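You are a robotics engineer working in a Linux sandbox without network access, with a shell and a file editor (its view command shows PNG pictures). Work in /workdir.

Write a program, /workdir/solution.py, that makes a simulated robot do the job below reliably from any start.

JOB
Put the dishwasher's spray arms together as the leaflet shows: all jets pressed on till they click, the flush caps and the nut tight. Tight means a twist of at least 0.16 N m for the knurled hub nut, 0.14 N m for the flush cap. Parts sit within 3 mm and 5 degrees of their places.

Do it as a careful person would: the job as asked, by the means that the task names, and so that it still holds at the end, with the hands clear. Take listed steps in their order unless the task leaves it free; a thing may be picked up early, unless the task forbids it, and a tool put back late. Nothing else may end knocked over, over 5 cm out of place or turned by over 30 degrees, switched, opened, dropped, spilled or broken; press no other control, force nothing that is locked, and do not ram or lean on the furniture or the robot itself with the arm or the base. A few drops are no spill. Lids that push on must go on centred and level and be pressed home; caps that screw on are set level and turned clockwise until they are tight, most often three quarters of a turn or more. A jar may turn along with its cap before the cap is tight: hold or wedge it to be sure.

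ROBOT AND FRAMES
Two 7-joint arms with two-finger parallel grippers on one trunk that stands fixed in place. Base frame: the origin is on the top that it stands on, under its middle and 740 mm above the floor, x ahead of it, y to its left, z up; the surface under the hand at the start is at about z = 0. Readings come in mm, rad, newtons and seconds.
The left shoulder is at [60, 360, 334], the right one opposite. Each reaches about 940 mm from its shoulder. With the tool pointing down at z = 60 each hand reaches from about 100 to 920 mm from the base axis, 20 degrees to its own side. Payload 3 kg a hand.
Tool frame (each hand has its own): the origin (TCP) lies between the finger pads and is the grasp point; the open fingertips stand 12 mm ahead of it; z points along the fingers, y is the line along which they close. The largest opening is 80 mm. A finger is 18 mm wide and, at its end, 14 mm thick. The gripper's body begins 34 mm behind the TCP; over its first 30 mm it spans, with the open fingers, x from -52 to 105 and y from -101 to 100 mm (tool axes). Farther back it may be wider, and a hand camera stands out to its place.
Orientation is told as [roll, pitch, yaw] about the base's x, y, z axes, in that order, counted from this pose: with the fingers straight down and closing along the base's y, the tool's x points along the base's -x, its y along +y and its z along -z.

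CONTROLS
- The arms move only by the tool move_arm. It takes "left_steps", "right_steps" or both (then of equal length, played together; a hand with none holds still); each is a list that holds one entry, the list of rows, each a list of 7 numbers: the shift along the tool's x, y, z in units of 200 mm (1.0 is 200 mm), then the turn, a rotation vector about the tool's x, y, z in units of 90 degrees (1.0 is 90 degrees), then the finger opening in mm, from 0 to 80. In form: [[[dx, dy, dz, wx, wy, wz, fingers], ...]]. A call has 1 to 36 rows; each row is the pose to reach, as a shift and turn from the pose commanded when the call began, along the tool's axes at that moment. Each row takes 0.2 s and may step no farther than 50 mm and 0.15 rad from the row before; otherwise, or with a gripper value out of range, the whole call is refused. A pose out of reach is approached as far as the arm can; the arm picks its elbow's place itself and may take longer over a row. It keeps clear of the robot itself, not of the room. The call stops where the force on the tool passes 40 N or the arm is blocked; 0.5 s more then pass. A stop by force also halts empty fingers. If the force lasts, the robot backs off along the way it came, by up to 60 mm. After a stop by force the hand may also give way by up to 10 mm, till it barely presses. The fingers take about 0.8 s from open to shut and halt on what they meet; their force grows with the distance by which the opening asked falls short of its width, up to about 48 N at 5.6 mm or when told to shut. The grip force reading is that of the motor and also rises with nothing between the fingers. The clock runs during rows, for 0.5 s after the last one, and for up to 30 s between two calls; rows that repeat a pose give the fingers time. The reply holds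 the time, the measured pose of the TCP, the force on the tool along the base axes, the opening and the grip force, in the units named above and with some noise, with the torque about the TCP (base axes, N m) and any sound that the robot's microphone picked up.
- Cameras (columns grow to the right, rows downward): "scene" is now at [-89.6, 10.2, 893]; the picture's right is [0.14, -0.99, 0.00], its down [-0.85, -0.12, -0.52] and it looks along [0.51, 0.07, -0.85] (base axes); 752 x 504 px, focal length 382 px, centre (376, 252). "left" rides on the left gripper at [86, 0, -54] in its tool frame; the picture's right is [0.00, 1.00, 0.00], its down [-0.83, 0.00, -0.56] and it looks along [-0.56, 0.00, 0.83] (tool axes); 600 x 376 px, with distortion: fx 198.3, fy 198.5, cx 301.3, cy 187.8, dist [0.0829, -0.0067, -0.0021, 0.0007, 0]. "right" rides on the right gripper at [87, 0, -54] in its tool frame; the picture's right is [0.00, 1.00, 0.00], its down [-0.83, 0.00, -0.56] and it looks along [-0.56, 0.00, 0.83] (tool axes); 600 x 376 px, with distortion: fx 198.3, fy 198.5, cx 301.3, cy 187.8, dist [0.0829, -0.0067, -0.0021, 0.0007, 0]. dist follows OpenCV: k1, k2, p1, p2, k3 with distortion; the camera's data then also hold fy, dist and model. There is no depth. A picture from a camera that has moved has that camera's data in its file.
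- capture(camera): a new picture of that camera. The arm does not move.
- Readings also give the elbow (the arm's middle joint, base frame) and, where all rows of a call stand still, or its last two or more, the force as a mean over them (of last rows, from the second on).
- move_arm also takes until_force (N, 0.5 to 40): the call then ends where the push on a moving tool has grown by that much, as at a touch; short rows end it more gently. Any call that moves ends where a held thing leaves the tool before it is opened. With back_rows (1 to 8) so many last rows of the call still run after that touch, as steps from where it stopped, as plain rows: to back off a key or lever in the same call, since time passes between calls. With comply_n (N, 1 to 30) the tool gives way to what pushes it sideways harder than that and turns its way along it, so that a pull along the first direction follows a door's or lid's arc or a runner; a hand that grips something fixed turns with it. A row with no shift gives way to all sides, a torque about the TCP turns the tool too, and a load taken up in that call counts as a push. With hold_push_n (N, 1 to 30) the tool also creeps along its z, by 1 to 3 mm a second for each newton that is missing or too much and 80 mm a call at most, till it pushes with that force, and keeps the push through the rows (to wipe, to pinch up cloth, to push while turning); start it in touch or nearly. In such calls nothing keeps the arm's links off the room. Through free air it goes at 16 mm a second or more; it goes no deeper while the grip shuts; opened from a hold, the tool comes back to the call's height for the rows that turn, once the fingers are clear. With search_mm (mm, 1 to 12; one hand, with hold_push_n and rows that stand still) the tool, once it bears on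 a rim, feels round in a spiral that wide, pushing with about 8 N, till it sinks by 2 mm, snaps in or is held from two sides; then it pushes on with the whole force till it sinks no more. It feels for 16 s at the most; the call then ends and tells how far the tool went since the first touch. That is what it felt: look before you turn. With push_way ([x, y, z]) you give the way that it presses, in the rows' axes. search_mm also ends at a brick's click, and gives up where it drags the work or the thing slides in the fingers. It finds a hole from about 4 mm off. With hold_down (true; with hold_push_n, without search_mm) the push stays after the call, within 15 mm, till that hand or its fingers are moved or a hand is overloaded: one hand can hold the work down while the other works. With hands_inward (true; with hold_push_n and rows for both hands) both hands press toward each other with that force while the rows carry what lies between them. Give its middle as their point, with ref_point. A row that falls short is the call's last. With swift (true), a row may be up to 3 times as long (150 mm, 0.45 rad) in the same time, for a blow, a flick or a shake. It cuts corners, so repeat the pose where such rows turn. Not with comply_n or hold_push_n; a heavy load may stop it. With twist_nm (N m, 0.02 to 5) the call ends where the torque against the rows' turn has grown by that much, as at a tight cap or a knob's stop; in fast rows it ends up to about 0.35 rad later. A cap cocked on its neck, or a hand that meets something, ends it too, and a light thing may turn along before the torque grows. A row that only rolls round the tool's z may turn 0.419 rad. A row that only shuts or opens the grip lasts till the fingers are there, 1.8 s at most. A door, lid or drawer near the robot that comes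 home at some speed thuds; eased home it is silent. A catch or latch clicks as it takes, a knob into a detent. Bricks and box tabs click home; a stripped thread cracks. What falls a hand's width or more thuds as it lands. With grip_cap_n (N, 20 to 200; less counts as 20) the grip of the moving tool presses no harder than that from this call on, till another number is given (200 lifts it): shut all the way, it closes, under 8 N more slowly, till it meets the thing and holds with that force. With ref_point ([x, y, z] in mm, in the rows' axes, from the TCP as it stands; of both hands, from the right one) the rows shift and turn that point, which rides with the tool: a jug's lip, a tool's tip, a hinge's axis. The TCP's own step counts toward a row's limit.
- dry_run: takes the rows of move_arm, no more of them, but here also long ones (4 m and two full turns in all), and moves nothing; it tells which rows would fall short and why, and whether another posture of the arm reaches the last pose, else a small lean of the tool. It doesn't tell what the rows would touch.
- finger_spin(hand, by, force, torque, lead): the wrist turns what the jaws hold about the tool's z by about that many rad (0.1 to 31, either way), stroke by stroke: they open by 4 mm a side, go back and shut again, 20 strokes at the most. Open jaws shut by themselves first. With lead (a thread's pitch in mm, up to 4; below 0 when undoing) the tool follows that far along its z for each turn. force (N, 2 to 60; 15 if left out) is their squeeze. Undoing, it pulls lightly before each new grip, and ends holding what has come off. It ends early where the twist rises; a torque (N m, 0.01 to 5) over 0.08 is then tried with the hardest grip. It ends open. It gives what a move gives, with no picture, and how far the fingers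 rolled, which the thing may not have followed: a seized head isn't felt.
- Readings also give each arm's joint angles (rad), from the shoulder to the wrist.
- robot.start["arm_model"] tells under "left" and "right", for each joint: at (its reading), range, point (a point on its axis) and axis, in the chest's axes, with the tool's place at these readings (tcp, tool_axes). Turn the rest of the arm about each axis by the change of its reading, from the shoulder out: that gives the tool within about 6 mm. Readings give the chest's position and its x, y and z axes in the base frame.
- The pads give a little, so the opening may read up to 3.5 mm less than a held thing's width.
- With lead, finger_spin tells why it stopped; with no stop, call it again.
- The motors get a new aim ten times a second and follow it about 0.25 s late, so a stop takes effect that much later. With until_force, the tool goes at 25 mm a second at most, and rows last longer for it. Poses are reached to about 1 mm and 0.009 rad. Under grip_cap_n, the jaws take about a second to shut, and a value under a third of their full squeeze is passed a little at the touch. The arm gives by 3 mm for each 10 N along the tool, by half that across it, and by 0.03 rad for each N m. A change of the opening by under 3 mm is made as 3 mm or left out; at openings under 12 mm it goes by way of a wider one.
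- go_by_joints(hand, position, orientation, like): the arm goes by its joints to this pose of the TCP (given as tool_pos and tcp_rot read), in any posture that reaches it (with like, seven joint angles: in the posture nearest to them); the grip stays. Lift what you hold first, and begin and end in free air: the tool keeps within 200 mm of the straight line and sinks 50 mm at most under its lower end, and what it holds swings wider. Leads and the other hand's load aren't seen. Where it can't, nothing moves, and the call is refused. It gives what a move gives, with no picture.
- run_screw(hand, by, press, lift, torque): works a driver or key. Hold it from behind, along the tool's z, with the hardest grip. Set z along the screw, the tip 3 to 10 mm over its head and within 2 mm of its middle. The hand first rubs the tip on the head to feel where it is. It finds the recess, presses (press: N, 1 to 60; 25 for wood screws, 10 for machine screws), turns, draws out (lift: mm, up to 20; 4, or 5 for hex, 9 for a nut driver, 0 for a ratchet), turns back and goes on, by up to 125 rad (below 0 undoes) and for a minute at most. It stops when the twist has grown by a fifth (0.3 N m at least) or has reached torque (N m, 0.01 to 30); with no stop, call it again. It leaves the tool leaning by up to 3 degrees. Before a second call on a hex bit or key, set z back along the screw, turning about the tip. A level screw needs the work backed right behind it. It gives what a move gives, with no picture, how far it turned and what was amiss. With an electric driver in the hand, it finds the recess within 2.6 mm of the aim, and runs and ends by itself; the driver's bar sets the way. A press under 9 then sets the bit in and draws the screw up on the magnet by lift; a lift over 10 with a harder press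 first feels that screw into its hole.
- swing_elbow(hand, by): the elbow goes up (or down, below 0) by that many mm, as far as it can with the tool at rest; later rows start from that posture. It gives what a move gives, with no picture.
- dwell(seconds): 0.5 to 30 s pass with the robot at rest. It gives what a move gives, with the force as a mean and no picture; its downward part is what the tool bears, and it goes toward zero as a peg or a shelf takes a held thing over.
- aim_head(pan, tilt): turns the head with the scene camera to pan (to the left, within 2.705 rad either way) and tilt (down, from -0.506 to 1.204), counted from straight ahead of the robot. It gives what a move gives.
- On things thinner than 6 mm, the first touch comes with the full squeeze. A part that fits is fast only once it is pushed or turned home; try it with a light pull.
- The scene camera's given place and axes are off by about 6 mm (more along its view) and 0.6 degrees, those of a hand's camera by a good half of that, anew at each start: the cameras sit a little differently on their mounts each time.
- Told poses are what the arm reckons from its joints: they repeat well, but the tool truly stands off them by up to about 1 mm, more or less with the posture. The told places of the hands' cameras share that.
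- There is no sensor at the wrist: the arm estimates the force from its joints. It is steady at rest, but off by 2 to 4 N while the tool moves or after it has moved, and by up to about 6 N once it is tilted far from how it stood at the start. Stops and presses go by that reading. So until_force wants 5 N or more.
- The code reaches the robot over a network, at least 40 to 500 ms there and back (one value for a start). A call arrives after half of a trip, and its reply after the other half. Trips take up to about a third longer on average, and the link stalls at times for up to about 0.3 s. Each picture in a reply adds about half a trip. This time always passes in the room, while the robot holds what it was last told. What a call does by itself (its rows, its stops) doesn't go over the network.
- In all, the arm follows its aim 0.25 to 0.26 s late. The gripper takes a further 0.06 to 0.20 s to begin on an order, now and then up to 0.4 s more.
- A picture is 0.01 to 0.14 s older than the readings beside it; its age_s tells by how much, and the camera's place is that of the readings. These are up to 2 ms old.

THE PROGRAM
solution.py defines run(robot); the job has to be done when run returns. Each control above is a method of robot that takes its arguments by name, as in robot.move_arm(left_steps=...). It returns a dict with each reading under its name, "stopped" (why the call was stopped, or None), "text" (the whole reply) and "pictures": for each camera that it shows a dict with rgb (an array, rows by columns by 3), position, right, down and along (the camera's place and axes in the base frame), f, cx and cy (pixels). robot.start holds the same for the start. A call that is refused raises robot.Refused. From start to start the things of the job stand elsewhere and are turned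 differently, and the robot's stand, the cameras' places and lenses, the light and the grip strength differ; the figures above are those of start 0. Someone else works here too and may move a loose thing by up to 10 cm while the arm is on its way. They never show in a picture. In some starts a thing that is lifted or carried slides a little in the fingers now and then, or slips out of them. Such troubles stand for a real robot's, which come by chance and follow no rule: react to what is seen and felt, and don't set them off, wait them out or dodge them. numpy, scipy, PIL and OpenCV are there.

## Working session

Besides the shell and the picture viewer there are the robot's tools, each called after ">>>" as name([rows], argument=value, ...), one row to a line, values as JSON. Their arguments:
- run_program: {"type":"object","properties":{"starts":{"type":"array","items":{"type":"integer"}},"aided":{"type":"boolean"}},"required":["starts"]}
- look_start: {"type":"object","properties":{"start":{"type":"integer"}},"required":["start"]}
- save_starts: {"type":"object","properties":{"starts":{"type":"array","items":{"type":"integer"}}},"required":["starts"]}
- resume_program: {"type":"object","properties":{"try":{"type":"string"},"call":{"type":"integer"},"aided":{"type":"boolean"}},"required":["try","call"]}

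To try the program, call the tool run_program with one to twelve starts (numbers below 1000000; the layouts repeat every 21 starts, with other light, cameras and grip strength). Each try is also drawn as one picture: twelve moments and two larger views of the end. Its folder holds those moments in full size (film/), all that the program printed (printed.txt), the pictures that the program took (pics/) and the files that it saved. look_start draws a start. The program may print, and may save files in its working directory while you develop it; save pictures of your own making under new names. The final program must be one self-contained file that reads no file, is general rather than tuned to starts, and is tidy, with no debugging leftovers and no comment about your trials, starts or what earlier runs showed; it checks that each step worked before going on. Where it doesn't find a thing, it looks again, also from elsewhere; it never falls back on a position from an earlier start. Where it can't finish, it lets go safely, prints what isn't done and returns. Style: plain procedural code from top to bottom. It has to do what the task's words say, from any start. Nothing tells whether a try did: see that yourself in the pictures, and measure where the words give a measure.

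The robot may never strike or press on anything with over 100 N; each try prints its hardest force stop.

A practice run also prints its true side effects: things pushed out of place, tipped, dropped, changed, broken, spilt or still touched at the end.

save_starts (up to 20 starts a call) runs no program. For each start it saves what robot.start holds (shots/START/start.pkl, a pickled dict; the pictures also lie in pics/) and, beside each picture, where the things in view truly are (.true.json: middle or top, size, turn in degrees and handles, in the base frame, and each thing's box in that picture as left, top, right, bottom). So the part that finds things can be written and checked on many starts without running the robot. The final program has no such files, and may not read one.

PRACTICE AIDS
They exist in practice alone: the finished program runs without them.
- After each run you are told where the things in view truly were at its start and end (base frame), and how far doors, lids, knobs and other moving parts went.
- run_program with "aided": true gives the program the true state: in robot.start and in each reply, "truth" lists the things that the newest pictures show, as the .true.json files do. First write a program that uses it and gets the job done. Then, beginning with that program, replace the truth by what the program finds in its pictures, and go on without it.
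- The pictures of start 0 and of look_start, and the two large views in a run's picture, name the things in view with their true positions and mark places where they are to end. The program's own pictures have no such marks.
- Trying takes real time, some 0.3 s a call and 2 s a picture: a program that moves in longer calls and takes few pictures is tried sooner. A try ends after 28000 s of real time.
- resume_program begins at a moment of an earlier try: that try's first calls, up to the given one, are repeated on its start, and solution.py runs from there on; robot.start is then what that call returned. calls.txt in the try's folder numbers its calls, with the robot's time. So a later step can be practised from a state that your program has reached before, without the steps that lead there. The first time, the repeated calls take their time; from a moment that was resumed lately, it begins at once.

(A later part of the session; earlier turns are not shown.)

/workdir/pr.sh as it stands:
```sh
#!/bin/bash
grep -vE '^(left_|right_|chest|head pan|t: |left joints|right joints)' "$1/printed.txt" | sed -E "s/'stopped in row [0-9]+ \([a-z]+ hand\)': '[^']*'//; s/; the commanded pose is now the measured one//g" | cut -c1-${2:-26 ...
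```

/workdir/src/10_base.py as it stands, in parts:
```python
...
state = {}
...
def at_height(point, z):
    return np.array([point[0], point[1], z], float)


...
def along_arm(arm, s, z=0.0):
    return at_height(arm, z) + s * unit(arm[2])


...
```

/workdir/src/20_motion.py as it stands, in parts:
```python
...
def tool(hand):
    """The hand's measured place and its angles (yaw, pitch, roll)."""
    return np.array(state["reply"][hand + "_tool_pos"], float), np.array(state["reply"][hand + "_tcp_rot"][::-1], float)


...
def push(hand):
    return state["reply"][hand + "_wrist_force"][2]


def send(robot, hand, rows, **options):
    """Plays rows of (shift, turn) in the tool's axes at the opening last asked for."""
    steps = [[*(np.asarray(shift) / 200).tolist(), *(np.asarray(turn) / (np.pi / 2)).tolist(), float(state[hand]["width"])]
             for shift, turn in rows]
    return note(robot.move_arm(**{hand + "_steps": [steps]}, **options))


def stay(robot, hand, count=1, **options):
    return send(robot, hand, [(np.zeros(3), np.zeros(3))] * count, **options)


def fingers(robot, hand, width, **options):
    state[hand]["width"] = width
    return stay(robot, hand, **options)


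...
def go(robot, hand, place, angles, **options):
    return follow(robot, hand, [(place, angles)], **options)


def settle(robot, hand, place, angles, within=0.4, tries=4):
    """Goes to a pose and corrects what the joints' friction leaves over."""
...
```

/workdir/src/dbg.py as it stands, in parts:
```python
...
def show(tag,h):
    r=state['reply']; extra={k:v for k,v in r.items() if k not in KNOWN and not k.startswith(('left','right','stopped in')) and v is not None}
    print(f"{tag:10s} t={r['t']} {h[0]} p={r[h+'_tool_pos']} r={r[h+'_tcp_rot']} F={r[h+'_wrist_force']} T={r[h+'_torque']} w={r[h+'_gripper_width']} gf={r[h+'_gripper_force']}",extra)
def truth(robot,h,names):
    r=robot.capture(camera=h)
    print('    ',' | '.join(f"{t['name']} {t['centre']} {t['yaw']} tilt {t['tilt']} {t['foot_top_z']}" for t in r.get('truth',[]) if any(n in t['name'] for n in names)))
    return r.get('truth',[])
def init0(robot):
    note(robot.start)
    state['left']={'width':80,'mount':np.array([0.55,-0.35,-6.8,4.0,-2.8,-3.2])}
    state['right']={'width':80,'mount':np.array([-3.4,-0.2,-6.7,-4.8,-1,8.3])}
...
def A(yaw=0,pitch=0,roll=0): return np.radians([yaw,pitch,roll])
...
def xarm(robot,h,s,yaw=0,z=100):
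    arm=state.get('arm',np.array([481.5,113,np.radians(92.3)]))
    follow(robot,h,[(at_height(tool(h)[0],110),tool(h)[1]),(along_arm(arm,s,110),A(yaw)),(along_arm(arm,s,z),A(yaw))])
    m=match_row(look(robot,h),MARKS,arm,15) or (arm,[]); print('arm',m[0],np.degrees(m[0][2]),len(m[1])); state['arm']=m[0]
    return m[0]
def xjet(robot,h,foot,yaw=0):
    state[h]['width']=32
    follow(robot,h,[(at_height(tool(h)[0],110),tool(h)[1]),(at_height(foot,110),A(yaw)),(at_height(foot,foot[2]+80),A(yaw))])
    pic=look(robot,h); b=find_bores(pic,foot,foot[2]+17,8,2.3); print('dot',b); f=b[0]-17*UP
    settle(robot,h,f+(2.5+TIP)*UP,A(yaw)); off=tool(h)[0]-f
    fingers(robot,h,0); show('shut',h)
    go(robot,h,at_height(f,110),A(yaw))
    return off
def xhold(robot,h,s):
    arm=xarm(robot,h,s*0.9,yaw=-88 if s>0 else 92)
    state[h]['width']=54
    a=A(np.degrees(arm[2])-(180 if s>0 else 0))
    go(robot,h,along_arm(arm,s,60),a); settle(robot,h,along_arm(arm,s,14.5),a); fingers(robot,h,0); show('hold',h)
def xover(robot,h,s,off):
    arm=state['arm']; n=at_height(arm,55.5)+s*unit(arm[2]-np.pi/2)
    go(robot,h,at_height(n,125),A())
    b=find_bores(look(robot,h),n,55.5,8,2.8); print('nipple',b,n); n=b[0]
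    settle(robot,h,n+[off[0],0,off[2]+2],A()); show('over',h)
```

>>> resume_program(try="005_start0", call=162, aided=true)

```text
start 0: the program crashed; ended at 569 s after 19 calls; force stops 0; side effects: spray set leaflet on the floor; sa wash is still touched; picture: runs/008_start0/film.png
truly, at the start (base frame, mm): wash arm middle [482.0, 114.0, 34.0], turned -88.0 degrees; hub seal middle [365.0, -265.0, 14.0], turned -89.0 degrees; rinse arm middle [476.0, -186.0, 15.0], turned -89.0 degrees; bearing washer middle [419.0, -264.0, 14.0], turned -89.0 degrees; knurled hub nut middle [477.0, -263.0, 11.0], turned -89.0 degrees; blue wash jet middle [338.0, 523.0, 13.0], turned -88.0 degrees; blue wash jet middle [350.0, 369.0, 9.0], turned 54.0 degrees; blue wash jet middle [396.0, 525.0, 13.0], turned -88.0 degrees; blue wash jet middle [502.0, 450.0, 13.0], turned 107.0 degrees; blue wash jet middle [453.0, 527.0, 13.0], turned -88.0 degrees; blue wash jet middle [519.0, 371.0, 9.0], turned -4.0 degrees; flush cap middle [537.0, -263.0, 11.0], turned -89.0 degrees; flush cap middle [595.0, -262.0, 11.0], turned -89.0 degrees; red rinse jet middle [510.0, 529.0, 13.0], turned -88.0 degrees; white rinse jet middle [584.0, 314.0, 9.0], turned 49.0 degrees; white rinse jet middle [568.0, 531.0, 13.0], turned -88.0 degrees
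truly, at the end (base frame, mm): wash arm middle [691.0, 523.0, 66.0], turned -2.0 degrees; rinse arm middle [693.0, 523.0, 76.0], turned -1.0 degrees; blue wash jet middle [338.0, 523.0, 13.0], turned -88.0 degrees; blue wash jet middle [350.0, 369.0, 9.0], turned 54.0 degrees; blue wash jet middle [396.0, 525.0, 13.0], turned -88.0 degrees; blue wash jet middle [502.0, 450.0, 13.0], turned 107.0 degrees; blue wash jet middle [453.0, 527.0, 13.0], turned -88.0 degrees; blue wash jet middle [519.0, 371.0, 9.0], turned -4.0 degrees; flush cap middle [895.0, 517.0, 25.0], turned 27.0 degrees; flush cap middle [596.0, -268.0, 11.0], turned -89.0 degrees; red rinse jet middle [510.0, 529.0, 13.0], turned -88.0 degrees; white rinse jet middle [584.0, 314.0, 9.0], turned 49.0 degrees; red rinse jet middle [347.0, 456.0, 13.0], turned 53.0 degrees; grey jet tray middle [454.0, 492.0, 6.0], turned -88.0 degrees; grey arm tray middle [477.0, -235.0, 6.0], turned -89.0 degrees
arm [481.94 107.24   1.6 ] 91.80704281945671 4
hold       t=534.1 l p=[476.1, 287.6, 14.2] r=[0.0, 0.0, -1.541] F=[-0.2, -1.4, 1.2] T=[-0.01, -0.12, -0.12] w=40.8 gf=48.2 {}
arm [482.21 108.41   1.61] 92.01131254825812 6
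at nut     t=540.8 r p=[482.3, 108.7, 67.7] r=[0.0, 0.004, -0.002] F=[0.7, -1.7, 1.2] T=[0.12, 0.11, -0.19] w=47.8 gf=0.0 {}
spin       t=561.2 r p=[481.5, 108.9, 67.9] r=[0.0, -0.002, -0.845] F=[2.1, -0.7, 0.3] T=[0.06, 0.37, -0.05] w=51.0 gf=0.0 {'fingers rolled': 3.997, 'strokes': 2}
     wash arm [482.0, 108.0, 34.0] -88.0 tilt 0 [0.0, 68.0] | knurled hub nut [482.0, 108.0, 59.0] -89.0 tilt 0 [52.0, 66.0]
dot []
Traceback (most recent call last):
  File "solution.py", line 378, in run
    off=xjet(robot,L,np.array([510.2,527.7,4]))
  File "solution.py", line 350, in xjet
    pic=look(robot,h); b=find_bores(pic,foot,foot[2]+17,8,2.3); print('dot',b); f=b[0]-17*UP
                                                                                  ~^^^
IndexError: list index out of range
```

```bash
cd /workdir; ./pr.sh $(ls -d runs/* | tail -1) 300 | head -44 | sed -E 's/ w=17.[0-9] gf=4[0-9.]*//'
```

```text
arm [481.94 107.24   1.6 ] 91.80704281945671 4
hold       t=534.1 l p=[476.1, 287.6, 14.2] r=[0.0, 0.0, -1.541] F=[-0.2, -1.4, 1.2] T=[-0.01, -0.12, -0.12] w=40.8 gf=48.2 {}
arm [482.21 108.41   1.61] 92.01131254825812 6
at nut     t=540.8 r p=[482.3, 108.7, 67.7] r=[0.0, 0.004, -0.002] F=[0.7, -1.7, 1.2] T=[0.12, 0.11, -0.19] w=47.8 gf=0.0 {}
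spin       t=561.2 r p=[481.5, 108.9, 67.9] r=[0.0, -0.002, -0.845] F=[2.1, -0.7, 0.3] T=[0.06, 0.37, -0.05] w=51.0 gf=0.0 {'fingers rolled': 3.997, 'strokes': 2}
     wash arm [482.0, 108.0, 34.0] -88.0 tilt 0 [0.0, 68.0] | knurled hub nut [482.0, 108.0, 59.0] -89.0 tilt 0 [52.0, 66.0]
dot []
Traceback (most recent call last):
  File "solution.py", line 378, in run
    off=xjet(robot,L,np.array([510.2,527.7,4]))
  File "solution.py", line 350, in xjet
    pic=look(robot,h); b=find_bores(pic,foot,foot[2]+17,8,2.3); print('dot',b); f=b[0]-17*UP
                                                                                  ~^^^
IndexError: list index out of range
```

```bash
cd /workdir; cat src/10_base.py src/20_motion.py src/dbg.py > solution.py; cat >> solution.py <<'EOF'
def roll(robot,h,by,per=0.41,**kw):
    n=int(np.ceil(abs(by)/per)); return send(robot,h,[(np.zeros(3),[0,0,by*k/n]) for k in range(1,n+1)],**kw)
def run(robot):
    init0(robot); h='right'; L='left'
    state['arm']=np.array([482.5,108,np.radians(92.3)])
    go(robot,h,[480,-100,150],A())
    xhold(robot,'left',180)
    arm=xarm(robot,h,0,z=110)
    state[h]['width']=48
    settle(robot,h,at_height(arm,53+3+12),A()); show('at nut',h); print(state['reply']["right joints allow a turn about the tool's z of"])
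    roll(robot,h,-1.5); show('back',h)
    fingers(robot,h,0,grip_cap_n=20); show('shut',h)
    roll(robot,h,2.8,twist_nm=0.25); show('stroke',h)
    roll(robot,h,0.4,per=0.05); show('slip20',h)
    fingers(robot,h,48); show('open',h)
    fingers(robot,h,0,grip_cap_n=200); show('shut',h)
    for i in range(6):
        roll(robot,h,0.04); show('creep',h)
    fingers(robot,h,48); show('open',h)
    truth(robot,h,['nut','wash arm'])
    go(robot,h,at_height(tool(h)[0],120),tool(h)[1])
    go(robot,h,along_arm(arm,-208,120),A())
    settle(robot,h,along_arm(arm,-208,20+3+12),A()); show('at cap',h)
    fingers(robot,h,0)
    roll(robot,h,1.0,per=0.03,twist_nm=0.3); show('slow',h); truth(robot,h,['cap'])
    for i in range(6):
        roll(robot,h,0.04); show('creep',h)
    fingers(robot,h,48); show('open',h); truth(robot,h,['cap'])
    go(robot,h,at_height(tool(h)[0],120),tool(h)[1])
    fingers(robot,L,54); go(robot,L,at_height(tool(L)[0],120),tool(L)[1])
    off=xjet(robot,L,np.array([510.2,527.7,4]))
    xhold(robot,h,-175)
    xarm(robot,L,0,z=125)
    xover(robot,L,-124,off)
    stay(robot,L,12,hold_push_n=28,search_mm=3); show('search',L); show('holder',h); print(state['reply']['left_mean force'])
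    truth(robot,L,['arm','red'])
    fingers(robot,L,32); go(robot,L,at_height(tool(L)[0],120),A()); truth(robot,L,['arm','red'])
    off=xjet(robot,L,np.array([567.8,529.8,4]))
    xover(robot,L,-72,off)
    stay(robot,L,12,hold_push_n=28,search_mm=3); show('search',L); show('holder',h); print(state['reply']['left_mean force'])
    truth(robot,L,['arm','white'])
    fingers(robot,L,32); go(robot,L,at_height(tool(L)[0],120),A()); truth(robot,L,['arm','white'])
    off=xjet(robot,L,np.array([346.7,455,4]))
    xover(robot,L,124,off)
    for i in range(22):
        send(robot,L,[([0,0,1.5],np.zeros(3))]); r=state['reply']; print(r['left_tool_pos'],r['left_wrist_force'],'|',r['right_tcp_rot'],r['right_torque'],r['right_wrist_force'],r['right_gripper_width'],r.get('heard'))
        if i%4==3: truth(robot,L,['rinse arm'])
        if push(L)>30 or 'heard' in state['reply']: break
    truth(robot,L,['arm','red'])
    go(robot,L,tool(L)[0]+[0,0,6],A(),stride=2)
    fingers(robot,L,32); go(robot,L,at_height(tool(L)[0],120),A()); truth(robot,L,['arm','red'])
EOF
```

```text
(no output)
```

>>> resume_program(try="005_start0", call=162, aided=true)

```text
start 0: the program crashed; ended at 669 s after 94 calls; force stops 0; side effects: sa wash is still touched; picture: runs/009_start0/film.png
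truly, at the start (base frame, mm): wash arm middle [482.0, 114.0, 34.0], turned -88.0 degrees; hub seal middle [365.0, -265.0, 14.0], turned -89.0 degrees; rinse arm middle [476.0, -186.0, 15.0], turned -89.0 degrees; bearing washer middle [419.0, -264.0, 14.0], turned -89.0 degrees; knurled hub nut middle [477.0, -263.0, 11.0], turned -89.0 degrees; blue wash jet middle [338.0, 523.0, 13.0], turned -88.0 degrees; blue wash jet middle [350.0, 369.0, 9.0], turned 54.0 degrees; blue wash jet middle [396.0, 525.0, 13.0], turned -88.0 degrees; blue wash jet middle [502.0, 450.0, 13.0], turned 107.0 degrees; blue wash jet middle [453.0, 527.0, 13.0], turned -88.0 degrees; blue wash jet middle [519.0, 371.0, 9.0], turned -4.0 degrees; flush cap middle [537.0, -263.0, 11.0], turned -89.0 degrees; flush cap middle [595.0, -262.0, 11.0], turned -89.0 degrees; red rinse jet middle [510.0, 529.0, 13.0], turned -88.0 degrees; white rinse jet middle [584.0, 314.0, 9.0], turned 49.0 degrees; white rinse jet middle [568.0, 531.0, 13.0], turned -88.0 degrees
truly, at the end (base frame, mm): wash arm middle [482.0, 109.0, 34.0], turned -89.0 degrees; rinse arm middle [483.0, 109.0, 43.0], turned -88.0 degrees; bearing washer middle [483.0, 109.0, 50.0], turned -88.0 degrees; knurled hub nut middle [482.0, 109.0, 59.0], turned -89.0 degrees; blue wash jet middle [338.0, 523.0, 13.0], turned -88.0 degrees; blue wash jet middle [350.0, 369.0, 9.0], turned 54.0 degrees; blue wash jet middle [396.0, 525.0, 13.0], turned -88.0 degrees; blue wash jet middle [502.0, 450.0, 13.0], turned 107.0 degrees; blue wash jet middle [453.0, 527.0, 13.0], turned -88.0 degrees; blue wash jet middle [519.0, 371.0, 9.0], turned -4.0 degrees; flush cap middle [487.0, -99.0, 27.0], turned -88.0 degrees; red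 rinse jet middle [438.0, 106.0, 56.0], turned -84.0 degrees; white rinse jet middle [584.0, 314.0, 9.0], turned 49.0 degrees; white rinse jet middle [367.0, 108.0, 9.0], turned 11.0 degrees; red rinse jet middle [347.0, 456.0, 13.0], turned 53.0 degrees; grey arm tray middle [477.0, -235.0, 6.0], turned -89.0 degrees
-0.002, 1.586] F=[3.4, -0.4, -0.5] T=[-0.06, 0.17, -0.5] w=41.2 gf=47.8 {'the left tool went since the first touch': [2.6, -0.6, -1.6]}
[-1.98, -0.35, 6.26]
     wash arm [487.0, 109.0, 34.0] -90.0 tilt 0 [0.0, 68.0] | rinse arm [486.0, 109.0, 45.0] -89.0 tilt 5 [20.0, 69.0] | red rinse jet [442.0, 106.0, 54.0] -87.0 tilt 4 [44.0, 63.0] | red rinse jet [347.0, 456.0, 13.0] 53.0 tilt 0 [4.0, 21.0]
     wash arm [485.0, 109.0, 34.0] -90.0 tilt 0 [0.0, 68.0] | rinse arm [486.0, 109.0, 43.0] -89.0 tilt 0 [32.0, 55.0] | red rinse jet [441.0, 106.0, 56.0] -85.0 tilt 0 [48.0, 65.0] | red rinse jet [347.0, 456.0, 13.0] 53.0 tilt 0 [4.0, 21.0]
dot [array([567.52, 529.73,  21.  ])]
shut       t=637.4 l p=[567.8, 529.7, 18.1] r=[0.003, -0.002, -0.003] F=[-1.0, 0.1, 1.3] T=[-0.12, -0.09, -0.12] w=17.2 gf=48.1 {}
nipple [array([410.8 , 106.74,  55.5 ])] [408.37 105.33  55.5 ]
over       t=644.6 l p=[415.4, 126.3, 121.4] r=[0.0, 0.002, -0.002] F=[-1.1, 0.2, 0.5] T=[-0.09, 0.07, -0.02] w=17.2 gf=48.3 {}
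search     t=665.6 l p=[412.5, 125.5, 63.4] r=[-0.009, -0.005, -0.007] F=[-1.3, -2.9, 5.9] T=[-0.13, -0.1, -0.04] w=17.2 gf=47.8 {'the left tool went since the first touch': [-2.4, 0.2, -0.6]}
holder     t=665.6 r p=[486.5, -66.3, 13.9] r=[-0.004, -0.002, 1.601] F=[0.7, -0.4, 0.7] T=[-0.26, 0.33, -0.13] w=41.2 gf=47.9 {'the left tool went since the first touch': [-2.4, 0.2, -0.6]}
[-1.22, -0.14, 6.31]
     wash arm [483.0, 109.0, 34.0] -89.0 tilt 0 [0.0, 68.0] | rinse arm [483.0, 109.0, 44.0] -89.0 tilt 4 [24.0, 64.0] | white rinse jet [584.0, 314.0, 9.0] 49.0 tilt 0 [0.0, 17.0] | white rinse jet [413.0, 126.0, 58.0] -88.0 tilt 1 [49.0, 67.0]
     wash arm [482.0, 109.0, 34.0] -89.0 tilt 0 [0.0, 68.0] | rinse arm [483.0, 109.0, 43.0] -88.0 tilt 0 [32.0, 55.0] | white rinse jet [584.0, 314.0, 9.0] 49.0 tilt 0 [0.0, 17.0] | white rinse jet [368.0, 108.0, 9.0] 11.0 tilt 90 [-3.0, 22.0]
dot []
Traceback (most recent call last):
  File "solution.py", line 407, in run
    off=xjet(robot,L,np.array([346.7,455,4]))
  File "solution.py", line 350, in xjet
    pic=look(robot,h); b=find_bores(pic,foot,foot[2]+17,8,2.3); print('dot',b); f=b[0]-17*UP
                                                                                  ~^^^
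IndexError: list index out of range
```

```bash
cd /workdir; ./pr.sh $(ls -d runs/* | tail -1) 300 | head -46 | sed -E 's/ w=17.[0-9] gf=4[0-9.]*//'
```

```text
arm [481.94 107.24   1.6 ] 91.80704281945671 4
hold       t=534.8 l p=[475.8, 287.3, 15.2] r=[0.002, 0.0, -1.539] F=[-0.9, 0.3, 2.0] T=[0.0, 0.13, -0.04] w=40.8 gf=48.2 {}
arm [482.1  108.26   1.61] 91.97990685384599 6
at nut     t=541.5 r p=[482.6, 109.1, 68.0] r=[0.0, -0.002, 0.003] F=[-0.2, -1.7, 1.3] T=[0.12, 0.08, -0.09] w=47.8 gf=0.0 {}
[1.571, -5.061]
back       t=542.9 r p=[482.7, 108.4, 68.0] r=[-0.002, 0.005, 1.506] F=[3.0, -0.2, 1.6] T=[0.04, 0.36, -0.08] w=47.8 gf=0.0 {}
shut       t=544.6 r p=[482.7, 108.2, 67.8] r=[-0.002, 0.005, 1.501] F=[1.0, 0.8, 2.5] T=[0.0, 0.32, -0.07] w=33.2 gf=18.7 {}
stroke     t=547.0 r p=[482.4, 108.2, 67.8] r=[0.0, 0.002, -1.299] F=[1.3, -0.7, 0.4] T=[0.12, 0.28, -0.02] w=32.8 gf=15.9 {}
slip20     t=549.1 r p=[482.2, 108.5, 67.8] r=[-0.003, 0.0, -1.642] F=[-0.1, -0.6, 1.3] T=[0.13, -0.04, -0.03] w=33.6 gf=18.0 {}
open       t=550.1 r p=[482.2, 108.5, 67.8] r=[-0.003, 0.0, -1.642] F=[-0.2, -0.6, 1.4] T=[0.11, -0.03, -0.1] w=48.4 gf=0.0 {}
shut       t=551.8 r p=[482.2, 108.5, 67.7] r=[-0.003, 0.0, -1.642] F=[0.5, -1.1, 1.9] T=[0.11, 0.0, -0.1] w=33.2 gf=48.0 {}
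creep      t=552.6 r p=[482.3, 108.5, 67.8] r=[-0.003, -0.002, -1.644] F=[0.9, -0.7, 0.9] T=[0.16, 0.02, 0.14] w=33.2 gf=47.6 {}
creep      t=553.4 r p=[482.2, 108.5, 67.8] r=[-0.003, 0.0, -1.646] F=[-0.7, -1.2, 1.3] T=[0.13, -0.01, 0.08] w=33.0 gf=47.9 {}
creep      t=554.1 r p=[482.2, 108.5, 67.7] r=[-0.003, 0.0, -1.646] F=[0.4, -0.7, 0.9] T=[0.14, -0.07, 0.08] w=33.0 gf=47.8 {}
creep      t=554.9 r p=[482.2, 108.5, 67.7] r=[-0.003, 0.0, -1.646] F=[-0.6, -0.5, 0.9] T=[0.13, -0.01, 0.04] w=33.0 gf=47.2 {}
creep      t=555.7 r p=[482.2, 108.5, 67.7] r=[-0.003, 0.0, -1.646] F=[-0.9, -0.9, 0.8] T=[0.13, -0.05, 0.05] w=33.2 gf=47.9 {}
creep      t=556.6 r p=[482.2, 108.5, 67.7] r=[-0.003, -0.002, -1.646] F=[-1.1, -0.9, 1.4] T=[0.09, -0.09, 0.02] w=33.2 gf=47.4 {}
open       t=557.6 r p=[482.2, 108.7, 67.7] r=[0.005, 0.002, -1.646] F=[0.2, -0.3, 0.2] T=[0.09, 0.05, -0.09] w=48.0 gf=0.1 {}
     wash arm [482.0, 108.0, 34.0] -88.0 tilt 0 [0.0, 68.0] | knurled hub nut [482.0, 108.0, 59.0] -89.0 tilt 0 [52.0, 66.0]
at cap     t=563.3 r p=[489.5, -99.4, 35.0] r=[-0.002, 0.0, 0.0] F=[2.5, -0.9, -0.1] T=[0.11, 0.23, -0.13] w=48.0 gf=0.1 {}
slow       t=569.2 r p=[489.1, -99.7, 35.0] r=[-0.002, -0.008, -0.274] F=[1.8, -0.8, 0.5] T=[0.24, 0.37, -0.16] w=30.8 gf=48.0 {'stopped': 'stopped in row 11 (right hand): the torque grew by the amount asked'}
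     flush cap [489.0, -100.0, 27.0] -75.0 tilt 0 [20.0, 34.0] | flush cap [596.0, -268.0, 11.0] -89.0 tilt 0 [4.0, 18.0]
creep      t=570.1 r p=[488.7, -99.6, 34.9] r=[0.0, -0.009, -0.305] F=[0.7, -0.1, 1.5] T=[0.04, 0.32, -0.05] w=30.8 gf=48.2 {}
creep      t=570.8 r p=[488.5, -99.6, 34.8] r=[0.0, -0.008, -0.351] F=[0.5, -0.7, -0.1] T=[0.12, 0.26, 0.12] w=30.8 gf=48.3 {}
creep      t=571.6 r p=[488.5, -99.6, 34.8] r=[0.0, -0.007, -0.389] F=[0.4, -1.4, 0.0] T=[0.16, 0.12, 0.1] w=30.8 gf=47.9 {}
creep      t=572.4 r p=[488.3, -99.6, 34.8] r=[0.0, -0.007, -0.425] F=[-0.3, -1.8, 1.8] T=[0.32, 0.08, 0.04] w=30.8 gf=48.1 {}
creep      t=573.1 r p=[488.5, -99.6, 34.8] r=[-0.002, -0.007, -0.468] F=[1.4, -1.4, 0.6] T=[0.29, 0.36, 0.14] w=30.8 gf=48.0 {}
creep      t=573.9 r p=[488.5, -99.6, 34.8] r=[-0.002, -0.007, -0.503] F=[0.8, -0.6, 1.2] T=[0.11, 0.09, 0.11] w=30.8 gf=48.1 {}
open       t=574.8 r p=[488.4, -99.6, 34.8] r=[-0.002, -0.007, -0.512] F=[1.5, -1.2, 0.8] T=[0.27, 0.26, -0.09] w=47.6 gf=0.0 {}
     flush cap [488.0, -100.0, 27.0] -87.0 tilt 0 [20.0, 34.0] | flush cap [596.0, -268.0, 11.0] -89.0 tilt 0 [4.0, 18.0]
dot [array([509.76, 527.5 ,  21.  ])]
shut       t=585.9 l p=[509.3, 527.8, 17.7] r=[-0.002, 0.0, -0.004] F=[-0.5, -0.8, -0.2] T=[0.01, -0.03, -0.08] {}
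arm [481.5  108.85   1.6 ] 91.59009864060926 3
hold       t=598.2 r p=[486.1, -66.9, 14.3] r=[-0.005, -0.001, 1.601] F=[-0.4, -1.2, 1.0] T=[-0.14, -0.02, 0.21] w=41.2 gf=47.9 {}
arm [480.35 107.13   1.6 ] 91.43687073039322 7
nipple [array([356.93, 103.4 ,  55.5 ])] [356.38 104.02  55.5 ]
over       t=606.3 l p=[437.6, 106.4, 124.4] r=[0.002, -0.002, 0.002] F=[-0.1, 0.9, -0.2] T=[-0.18, 0.07, -0.15] {}
search     t=627.7 l p=[440.5, 106.0, 58.9] r=[0.005, -0.005, 0.0] F=[-1.2, 3.3, 6.9] T=[-0.15, 0.03, 0.01] {'the left tool went since the first touch': [2.6, -0.6, -1.6]}
holder     t=627.7 r p=[486.8, -67.2, 13.9] r=[-0.004, -0.002, 1.586] F=[3.4, -0.4, -0.5] T=[-0.06, 0.17, -0.5] w=41.2 gf=47.8 {'the left tool went since the first touch': [2.6, -0.6, -1.6]}
[-1.98, -0.35, 6.26]
     wash arm [487.0, 109.0, 34.0] -90.0 tilt 0 [0.0, 68.0] | rinse arm [486.0, 109.0, 45.0] -89.0 tilt 5 [20.0, 69.0] | red rinse jet [442.0, 106.0, 54.0] -87.0 tilt 4 [44.0, 63.0] | red rinse jet [347.0, 456.0, 13.0] 53.0 tilt 0 [4.0, 21.0]
     wash arm [485.0, 109.0, 34.0] -90.0 tilt 0 [0.0, 68.0] | rinse arm [486.0, 109.0, 43.0] -89.0 tilt 0 [32.0, 55.0] | red rinse jet [441.0, 106.0, 56.0] -85.0 tilt 0 [48.0, 65.0] | red rinse jet [347.0, 456.0, 13.0] 53.0 tilt 0 [4.0, 21.0]
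dot [array([567.52, 529.73,  21.  ])]
shut       t=637.4 l p=[567.8, 529.7, 18.1] r=[0.003, -0.002, -0.003] F=[-1.0, 0.1, 1.3] T=[-0.12, -0.09, -0.12] {}
nipple [array([410.8 , 106.74,  55.5 ])] [408.37 105.33  55.5 ]
over       t=644.6 l p=[415.4, 126.3, 121.4] r=[0.0, 0.002, -0.002] F=[-1.1, 0.2, 0.5] T=[-0.09, 0.07, -0.02] {}
```

```bash
cd /workdir; ls; ls runs shots v | head -80; cat src/10_base.py
```

```text
cal0_left6.npy
cal0_left9.npy
cal0_right6.npy
cal0_right9.npy
geo1.py
geo2.py
geo3.py
leaf.py
leafpos.py
lib0.py
mont.py
motion0.py
pics
pr.sh
runs
shots
solution.py
src
start0
t1.py
v
runs:
002_start0
003_start0
004_start0
005_start0
006_start0
007_start0
008_start0
009_start0

shots:
0
1
10
11
12
13
14
15
16
17
18
19
2
3
4
5
6
7
8
9

v:
a.png
b.png
c.png
l1.png
l2.png
l3.png
m0.png
m1.png
m2.png
m3.png
"""Assembles the dishwasher's spray arms in the order of the leaflet.

Lengths are in mm, angles in rad, places in the robot's base frame.
"""
import itertools

import cv2
import numpy as np
from scipy.ndimage import gaussian_filter1d, map_coordinates
from scipy.optimize import least_squares
from scipy.spatial.transform import Rotation

HANDS = ("left", "right")
SIDE = {"left": 1, "right": -1}
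OTHER = {"left": "right", "right": "left"}
UP = np.array([0.0, 0.0, 1.0])
TOOL_DOWN = np.diag([-1.0, 1.0, -1.0])
TIP = 12.0

WASH_NIPPLES = (-154, -112, -70, 70, 112, 154)
NECKS = (-208, 208)
NIPPLE_TOP, NECK_TOP, BAR_TOP = 27.5, 28.5, 20.0
JET_HEIGHT = 17.0

state = {}


# ---------------------------------------------------------------- geometry

def unit(angle):
    return np.array([np.cos(angle), np.sin(angle), 0.0])


def at_height(point, z):
    return np.array([point[0], point[1], z], float)


def apart(a, b):
    return float(np.hypot(a[0] - b[0], a[1] - b[1]))


def wrap(angle, period=2 * np.pi):
    return (angle + period / 2) % period - period / 2


def attitude(yaw=0.0, pitch=0.0, roll=0.0):
    return Rotation.from_euler("xyz", [roll, pitch, yaw]).as_matrix() @ TOOL_DOWN


def along_arm(arm, s, z=0.0):
    return at_height(arm, z) + s * unit(arm[2])


# ---------------------------------------------------------------- cameras

def camera(raw, correction):
    """A picture with its camera's pose, corrected for how the camera sits on its mount."""
    axes = np.array([raw["right"], raw["down"], raw["along"]], float)
    return {"raw": raw, "rgb": raw["rgb"].astype(np.float32),
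            "at": np.asarray(raw["position"], float) + correction[:3] @ axes,
            "axes": Rotation.from_rotvec(correction[3:6] / 1000).as_matrix() @ axes,
            "lens": np.array([[raw["f"], 0, raw["cx"]], [0, raw.get("fy", raw["f"]), raw["cy"]], [0, 0, 1.0]]),
            "dist": np.asarray(raw.get("dist", np.zeros(5)), float),
            "seen": np.ones(raw["rgb"].shape[:2], np.float32)}


def project(pic, points):
    local = (np.asarray(points, float) - pic["at"]) @ pic["axes"].T
    depth = np.maximum(local[..., 2], 1e-3)
    x, y = local[..., 0] / depth, local[..., 1] / depth
    r2 = np.minimum(x * x + y * y, 6.0)
    k1, k2, p1, p2, k3 = pic["dist"]
    gain = 1 + r2 * (k1 + r2 * (k2 + r2 * k3))
    u = x * gain + 2 * p1 * x * y + p2 * (r2 + 2 * x * x)
    v = y * gain + p1 * (r2 + 2 * y * y) + 2 * p2 * x * y
    lens = pic["lens"]
    return np.stack([lens[0, 0] * u + lens[0, 2], lens[1, 1] * v + lens[1, 2]], -1)


def to_height(pic, points, z):
    """Slides points along their lines of sight to the height z."""
    sight = np.asarray(points, float) - pic["at"]
    return pic["at"] + sight * ((z - pic["at"][2]) / sight[..., 2:])


def hide_gripper(pic, pos, rot, width):
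    """Marks the fingers and the gripper's body as not seen."""
    seen = pic["seen"]
    for side in (-1, 1):
        for sections in (((13, 10, -2, 15), (-9, 10, -2, 15)), ((-7, 10, 6, 16), (-36, 12, 14, 32))):
            corners = [[x, side * (width / 2 + y), z] for z, half, *ys in sections for x in (-half, half) for y in ys]
            hull = cv2.convexHull(project(pic, pos + np.array(corners) @ rot.T).round().astype(np.int32))
            cv2.fillConvexPoly(seen, hull, 0)
    seen[int(project(pic, pos + rot @ [0, 0, -28])[1]):] = 0


def sample(pic, image, points):
    """The image's values at points in space; NaN where they are not seen."""
    uv = project(pic, points)
    where = [uv[..., 1], uv[..., 0]]
    values = map_coordinates(image, where, order=1, mode="nearest")
    return np.where(map_coordinates(pic["seen"], where, order=1) > 0.99, values, np.nan)


def top_view(pic, centre, z, half, step):
    """The picture redrawn on the level plane at z: colours, where it is seen, and each pixel's place."""
    ticks = np.arange(-half, half + step / 2, step)
    places = np.stack(np.broadcast_arrays(centre[0] + ticks[:, None], centre[1] + ticks[None, :], float(z)), -1)
    uv = project(pic, places).astype(np.float32)
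    rgb = cv2.remap(pic["rgb"], uv, None, cv2.INTER_LINEAR, borderMode=cv2.BORDER_REPLICATE)
    return rgb, cv2.remap(pic["seen"], uv, None, cv2.INTER_LINEAR) > 0.99, places


def ring_mean(image, step, inner, outer, sector=None):
    """The mean over a ring, or over one eighth of it, around every pixel."""
    ticks = np.arange(-int(outer / step + 1), int(outer / step + 1) + 1) * step
    x, y = np.meshgrid(ticks, ticks, indexing="ij")
    kernel = (np.hypot(x, y) >= inner) & (np.hypot(x, y) <= outer)
    if sector is not None:
        kernel &= np.abs(wrap(np.arctan2(y, x) - sector * np.pi / 4)) <= np.pi / 7
    return cv2.filter2D(image, -1, (kernel / kernel.sum()).astype(np.float32), borderType=cv2.BORDER_REPLICATE)


def peaks(score, places, least, spacing, most=40):
    """The places and values of the score's local maxima, best first."""
    size = 2 * int(spacing) + 1
    rows, cols = np.nonzero((score >= cv2.dilate(score, np.ones((size, size), np.uint8))) & (score > least))
    order = np.argsort(-score[rows, cols])[:most]
    return [(places[rows[k], cols[k]].copy(), float(score[rows[k], cols[k]])) for k in order]


def centre_bore(pic, guess, radius):
    """The middle of a dark round bore near the guess, or None if there is no such bore."""
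    image = pic["rgb"].max(2)
    rays = np.array([unit(a) for a in np.arange(32) * np.pi / 16])
    steps = np.arange(max(0.0, radius - 3), radius + 2.3, 0.05)
    centre = np.array(guess, float)
    for _ in range(3):
        profile = sample(pic, image, centre + rays[:, None] * steps[:, None])
        if np.isnan(profile).any():
            return None
        dark, bright = np.median(profile[:, 0]), np.percentile(profile.max(1), 15)
        lit = profile > (dark + bright) / 2
        found = lit.any(1)
        if bright < 1.15 * dark + 4 or found.sum() < 26:
            return None
        terms, edge = np.c_[rays[found, :2], np.ones(found.sum())], steps[lit.argmax(1)][found]
        fit = np.linalg.lstsq(terms, edge, rcond=None)[0]
        centre[:2] += fit[:2]
    round_enough = np.std(terms @ fit - edge) < 0.2 + 0.05 * radius
    return centre if round_enough and abs(fit[2] - radius) < 0.9 + 0.05 * radius else None


def find_bores(pic, centre, z, half, radius):
    """All dark round bores of that radius on the plane at z, within half of the centre."""
    step = max(0.6, radius / 5)
    rgb, seen, places = top_view(pic, centre, z, half + radius + 3, step)
    light = np.log(rgb.max(2) + 8)
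    rim = np.min([ring_mean(light, step, radius + 0.3, radius + 2.2, k) for k in range(8)], axis=0)
    score = (rim - ring_mean(light, step, 0, 0.65 * radius)) * seen
    bores = [centre_bore(pic, place, radius) for place, _ in peaks(score, places, 0.1, 2 * radius / step)]
    return [bore for bore in bores if bore is not None]


def outline(pic, foot, rings, image, sign, reach=2.5):
    """Fits the silhouette of an upright round part, given as (radius, height) rings over its foot.

    sign is 1 where the image brightens outward and -1 where it darkens. Returns the fitted foot
    and the share of the outline that was found.
    """
    rays = np.array([unit(a) for a in np.arange(72) * np.pi / 36])
    foot, share = np.array(foot, float), 0.0
    for width in (reach, max(1.5, reach / 2), 1.3):
        top = foot[2] + max(h for _, h in rings)
        rims = np.array([to_height(pic, foot + h * UP + r * rays, top) for r, h in rings])
        rim = rims[np.argmax(np.sum(rims * rays, -1), 0), np.arange(len(rays))]
        steps = np.arange(-width - 1, width + 1.01, 0.1)
        profile = sample(pic, image, rim[:, None] + rays[:, None] * steps[:, None])
        slope = sign * gaussian_filter1d(np.nan_to_num(profile), 4, axis=1, order=1, mode="nearest")[:, 10:-10] * 10
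        best = slope.argmax(1)
        good = ~np.isnan(profile).any(1) & (slope.max(1) > 0.04) & (best > 0) & (best < slope.shape[1] - 1)
        if good.sum() < 10:
            return foot, 0.0
        terms, edge = np.c_[rays[good, :2], np.ones(good.sum())], steps[10:-10][best[good]]
        fit = least_squares(lambda p: np.r_[terms @ p - edge, 0.6 * p[2]], np.zeros(3), loss="soft_l1", f_scale=0.15)
        foot[:2] += fit.x[:2]
        share = np.sum(np.abs(fit.fun[:-1]) < 0.6) / len(rays)
    return foot, share


def match_row(pic, marks, guess, reach, stretch=0.015):
    """Finds a bar by its bores. marks are (distance along the bar, height, radius).

    Returns its pose (x, y, heading) and the pairs of mark and seen place, or None.
    """
    half = reach + max(abs(s) for s, _, _ in marks) + 10
    found = {kind: find_bores(pic, guess, kind[0], half, kind[1]) for kind in {mark[1:] for mark in marks}}
    pairs = [(k, bore) for k, mark in enumerate(marks) for bore in found[mark[1:]]
             if apart(bore, along_arm(guess, mark[0])) < reach + 0.5 * abs(mark[0]) * min(1, reach / 100)]
    index = np.array([k for k, _ in pairs], int)
    s = np.array([marks[k][0] for k in index], float)
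    seen = np.array([complex(bore[0], bore[1]) for _, bore in pairs])
    best, best_rank = None, None
    for i, j in itertools.combinations(range(len(pairs)), 2):
        if s[i] == s[j]:
            continue
        axis = (seen[j] - seen[i]) / (s[j] - s[i])
        middle = seen[i] - s[i] * axis
        shift = abs(middle - complex(guess[0], guess[1]))
        if abs(abs(axis) - 1) > stretch + 0.8 / abs(s[j] - s[i]) or abs(wrap(np.angle(axis) - guess[2])) > np.pi / 2 or shift > reach:
            continue
        fits = np.abs(middle + s * axis - seen) < 1.2 + 25 * stretch
        rank = (len(set(index[fits])), -shift)
        if best is None or rank > best_rank:
            best, best_rank = fits, rank
    if best is None or best_rank[0] < 3:
        return None
    axis = np.sum((s[best] - s[best].mean()) * seen[best])
    axis /= abs(axis)
    middle = np.mean(seen[best] - s[best] * axis)
    pose = np.array([middle.real, middle.imag, guess[2] + wrap(np.angle(axis) - guess[2])])
    return pose, [(marks[k], bore) for (k, bore), fit in zip(pairs, best) if fit]


def solve_mount(views, arm):
    """The camera's offset on its mount that best explains several views of the wash arm's bores."""
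    def misfit(p):
        errors = [p[:3] / 60, p[3:6] / 100, p[9:] / 15]
        for pic, pairs in views:
            model = [along_arm(p[6:9], s, z + p[9]) for (s, z, _), _ in pairs]
            errors.append((project(camera_pose(pic, p), model) - project(pic, [bore for _, bore in pairs])).ravel())
        return np.concatenate(errors)

    fit = least_squares(misfit, np.r_[np.zeros(6), arm, 0.0], loss="soft_l1", f_scale=0.3, x_scale=[1] * 8 + [0.01, 1])
    return fit.x[:6], fit.x[6:9], fit.x[9], np.percentile(np.abs(fit.fun[7:]), 85)


def camera_pose(pic, correction):
    return dict(pic, at=pic["at"] + correction[:3] @ pic["axes"],
                axes=Rotation.from_rotvec(correction[3:6] / 1000).as_matrix() @ pic["axes"])
```

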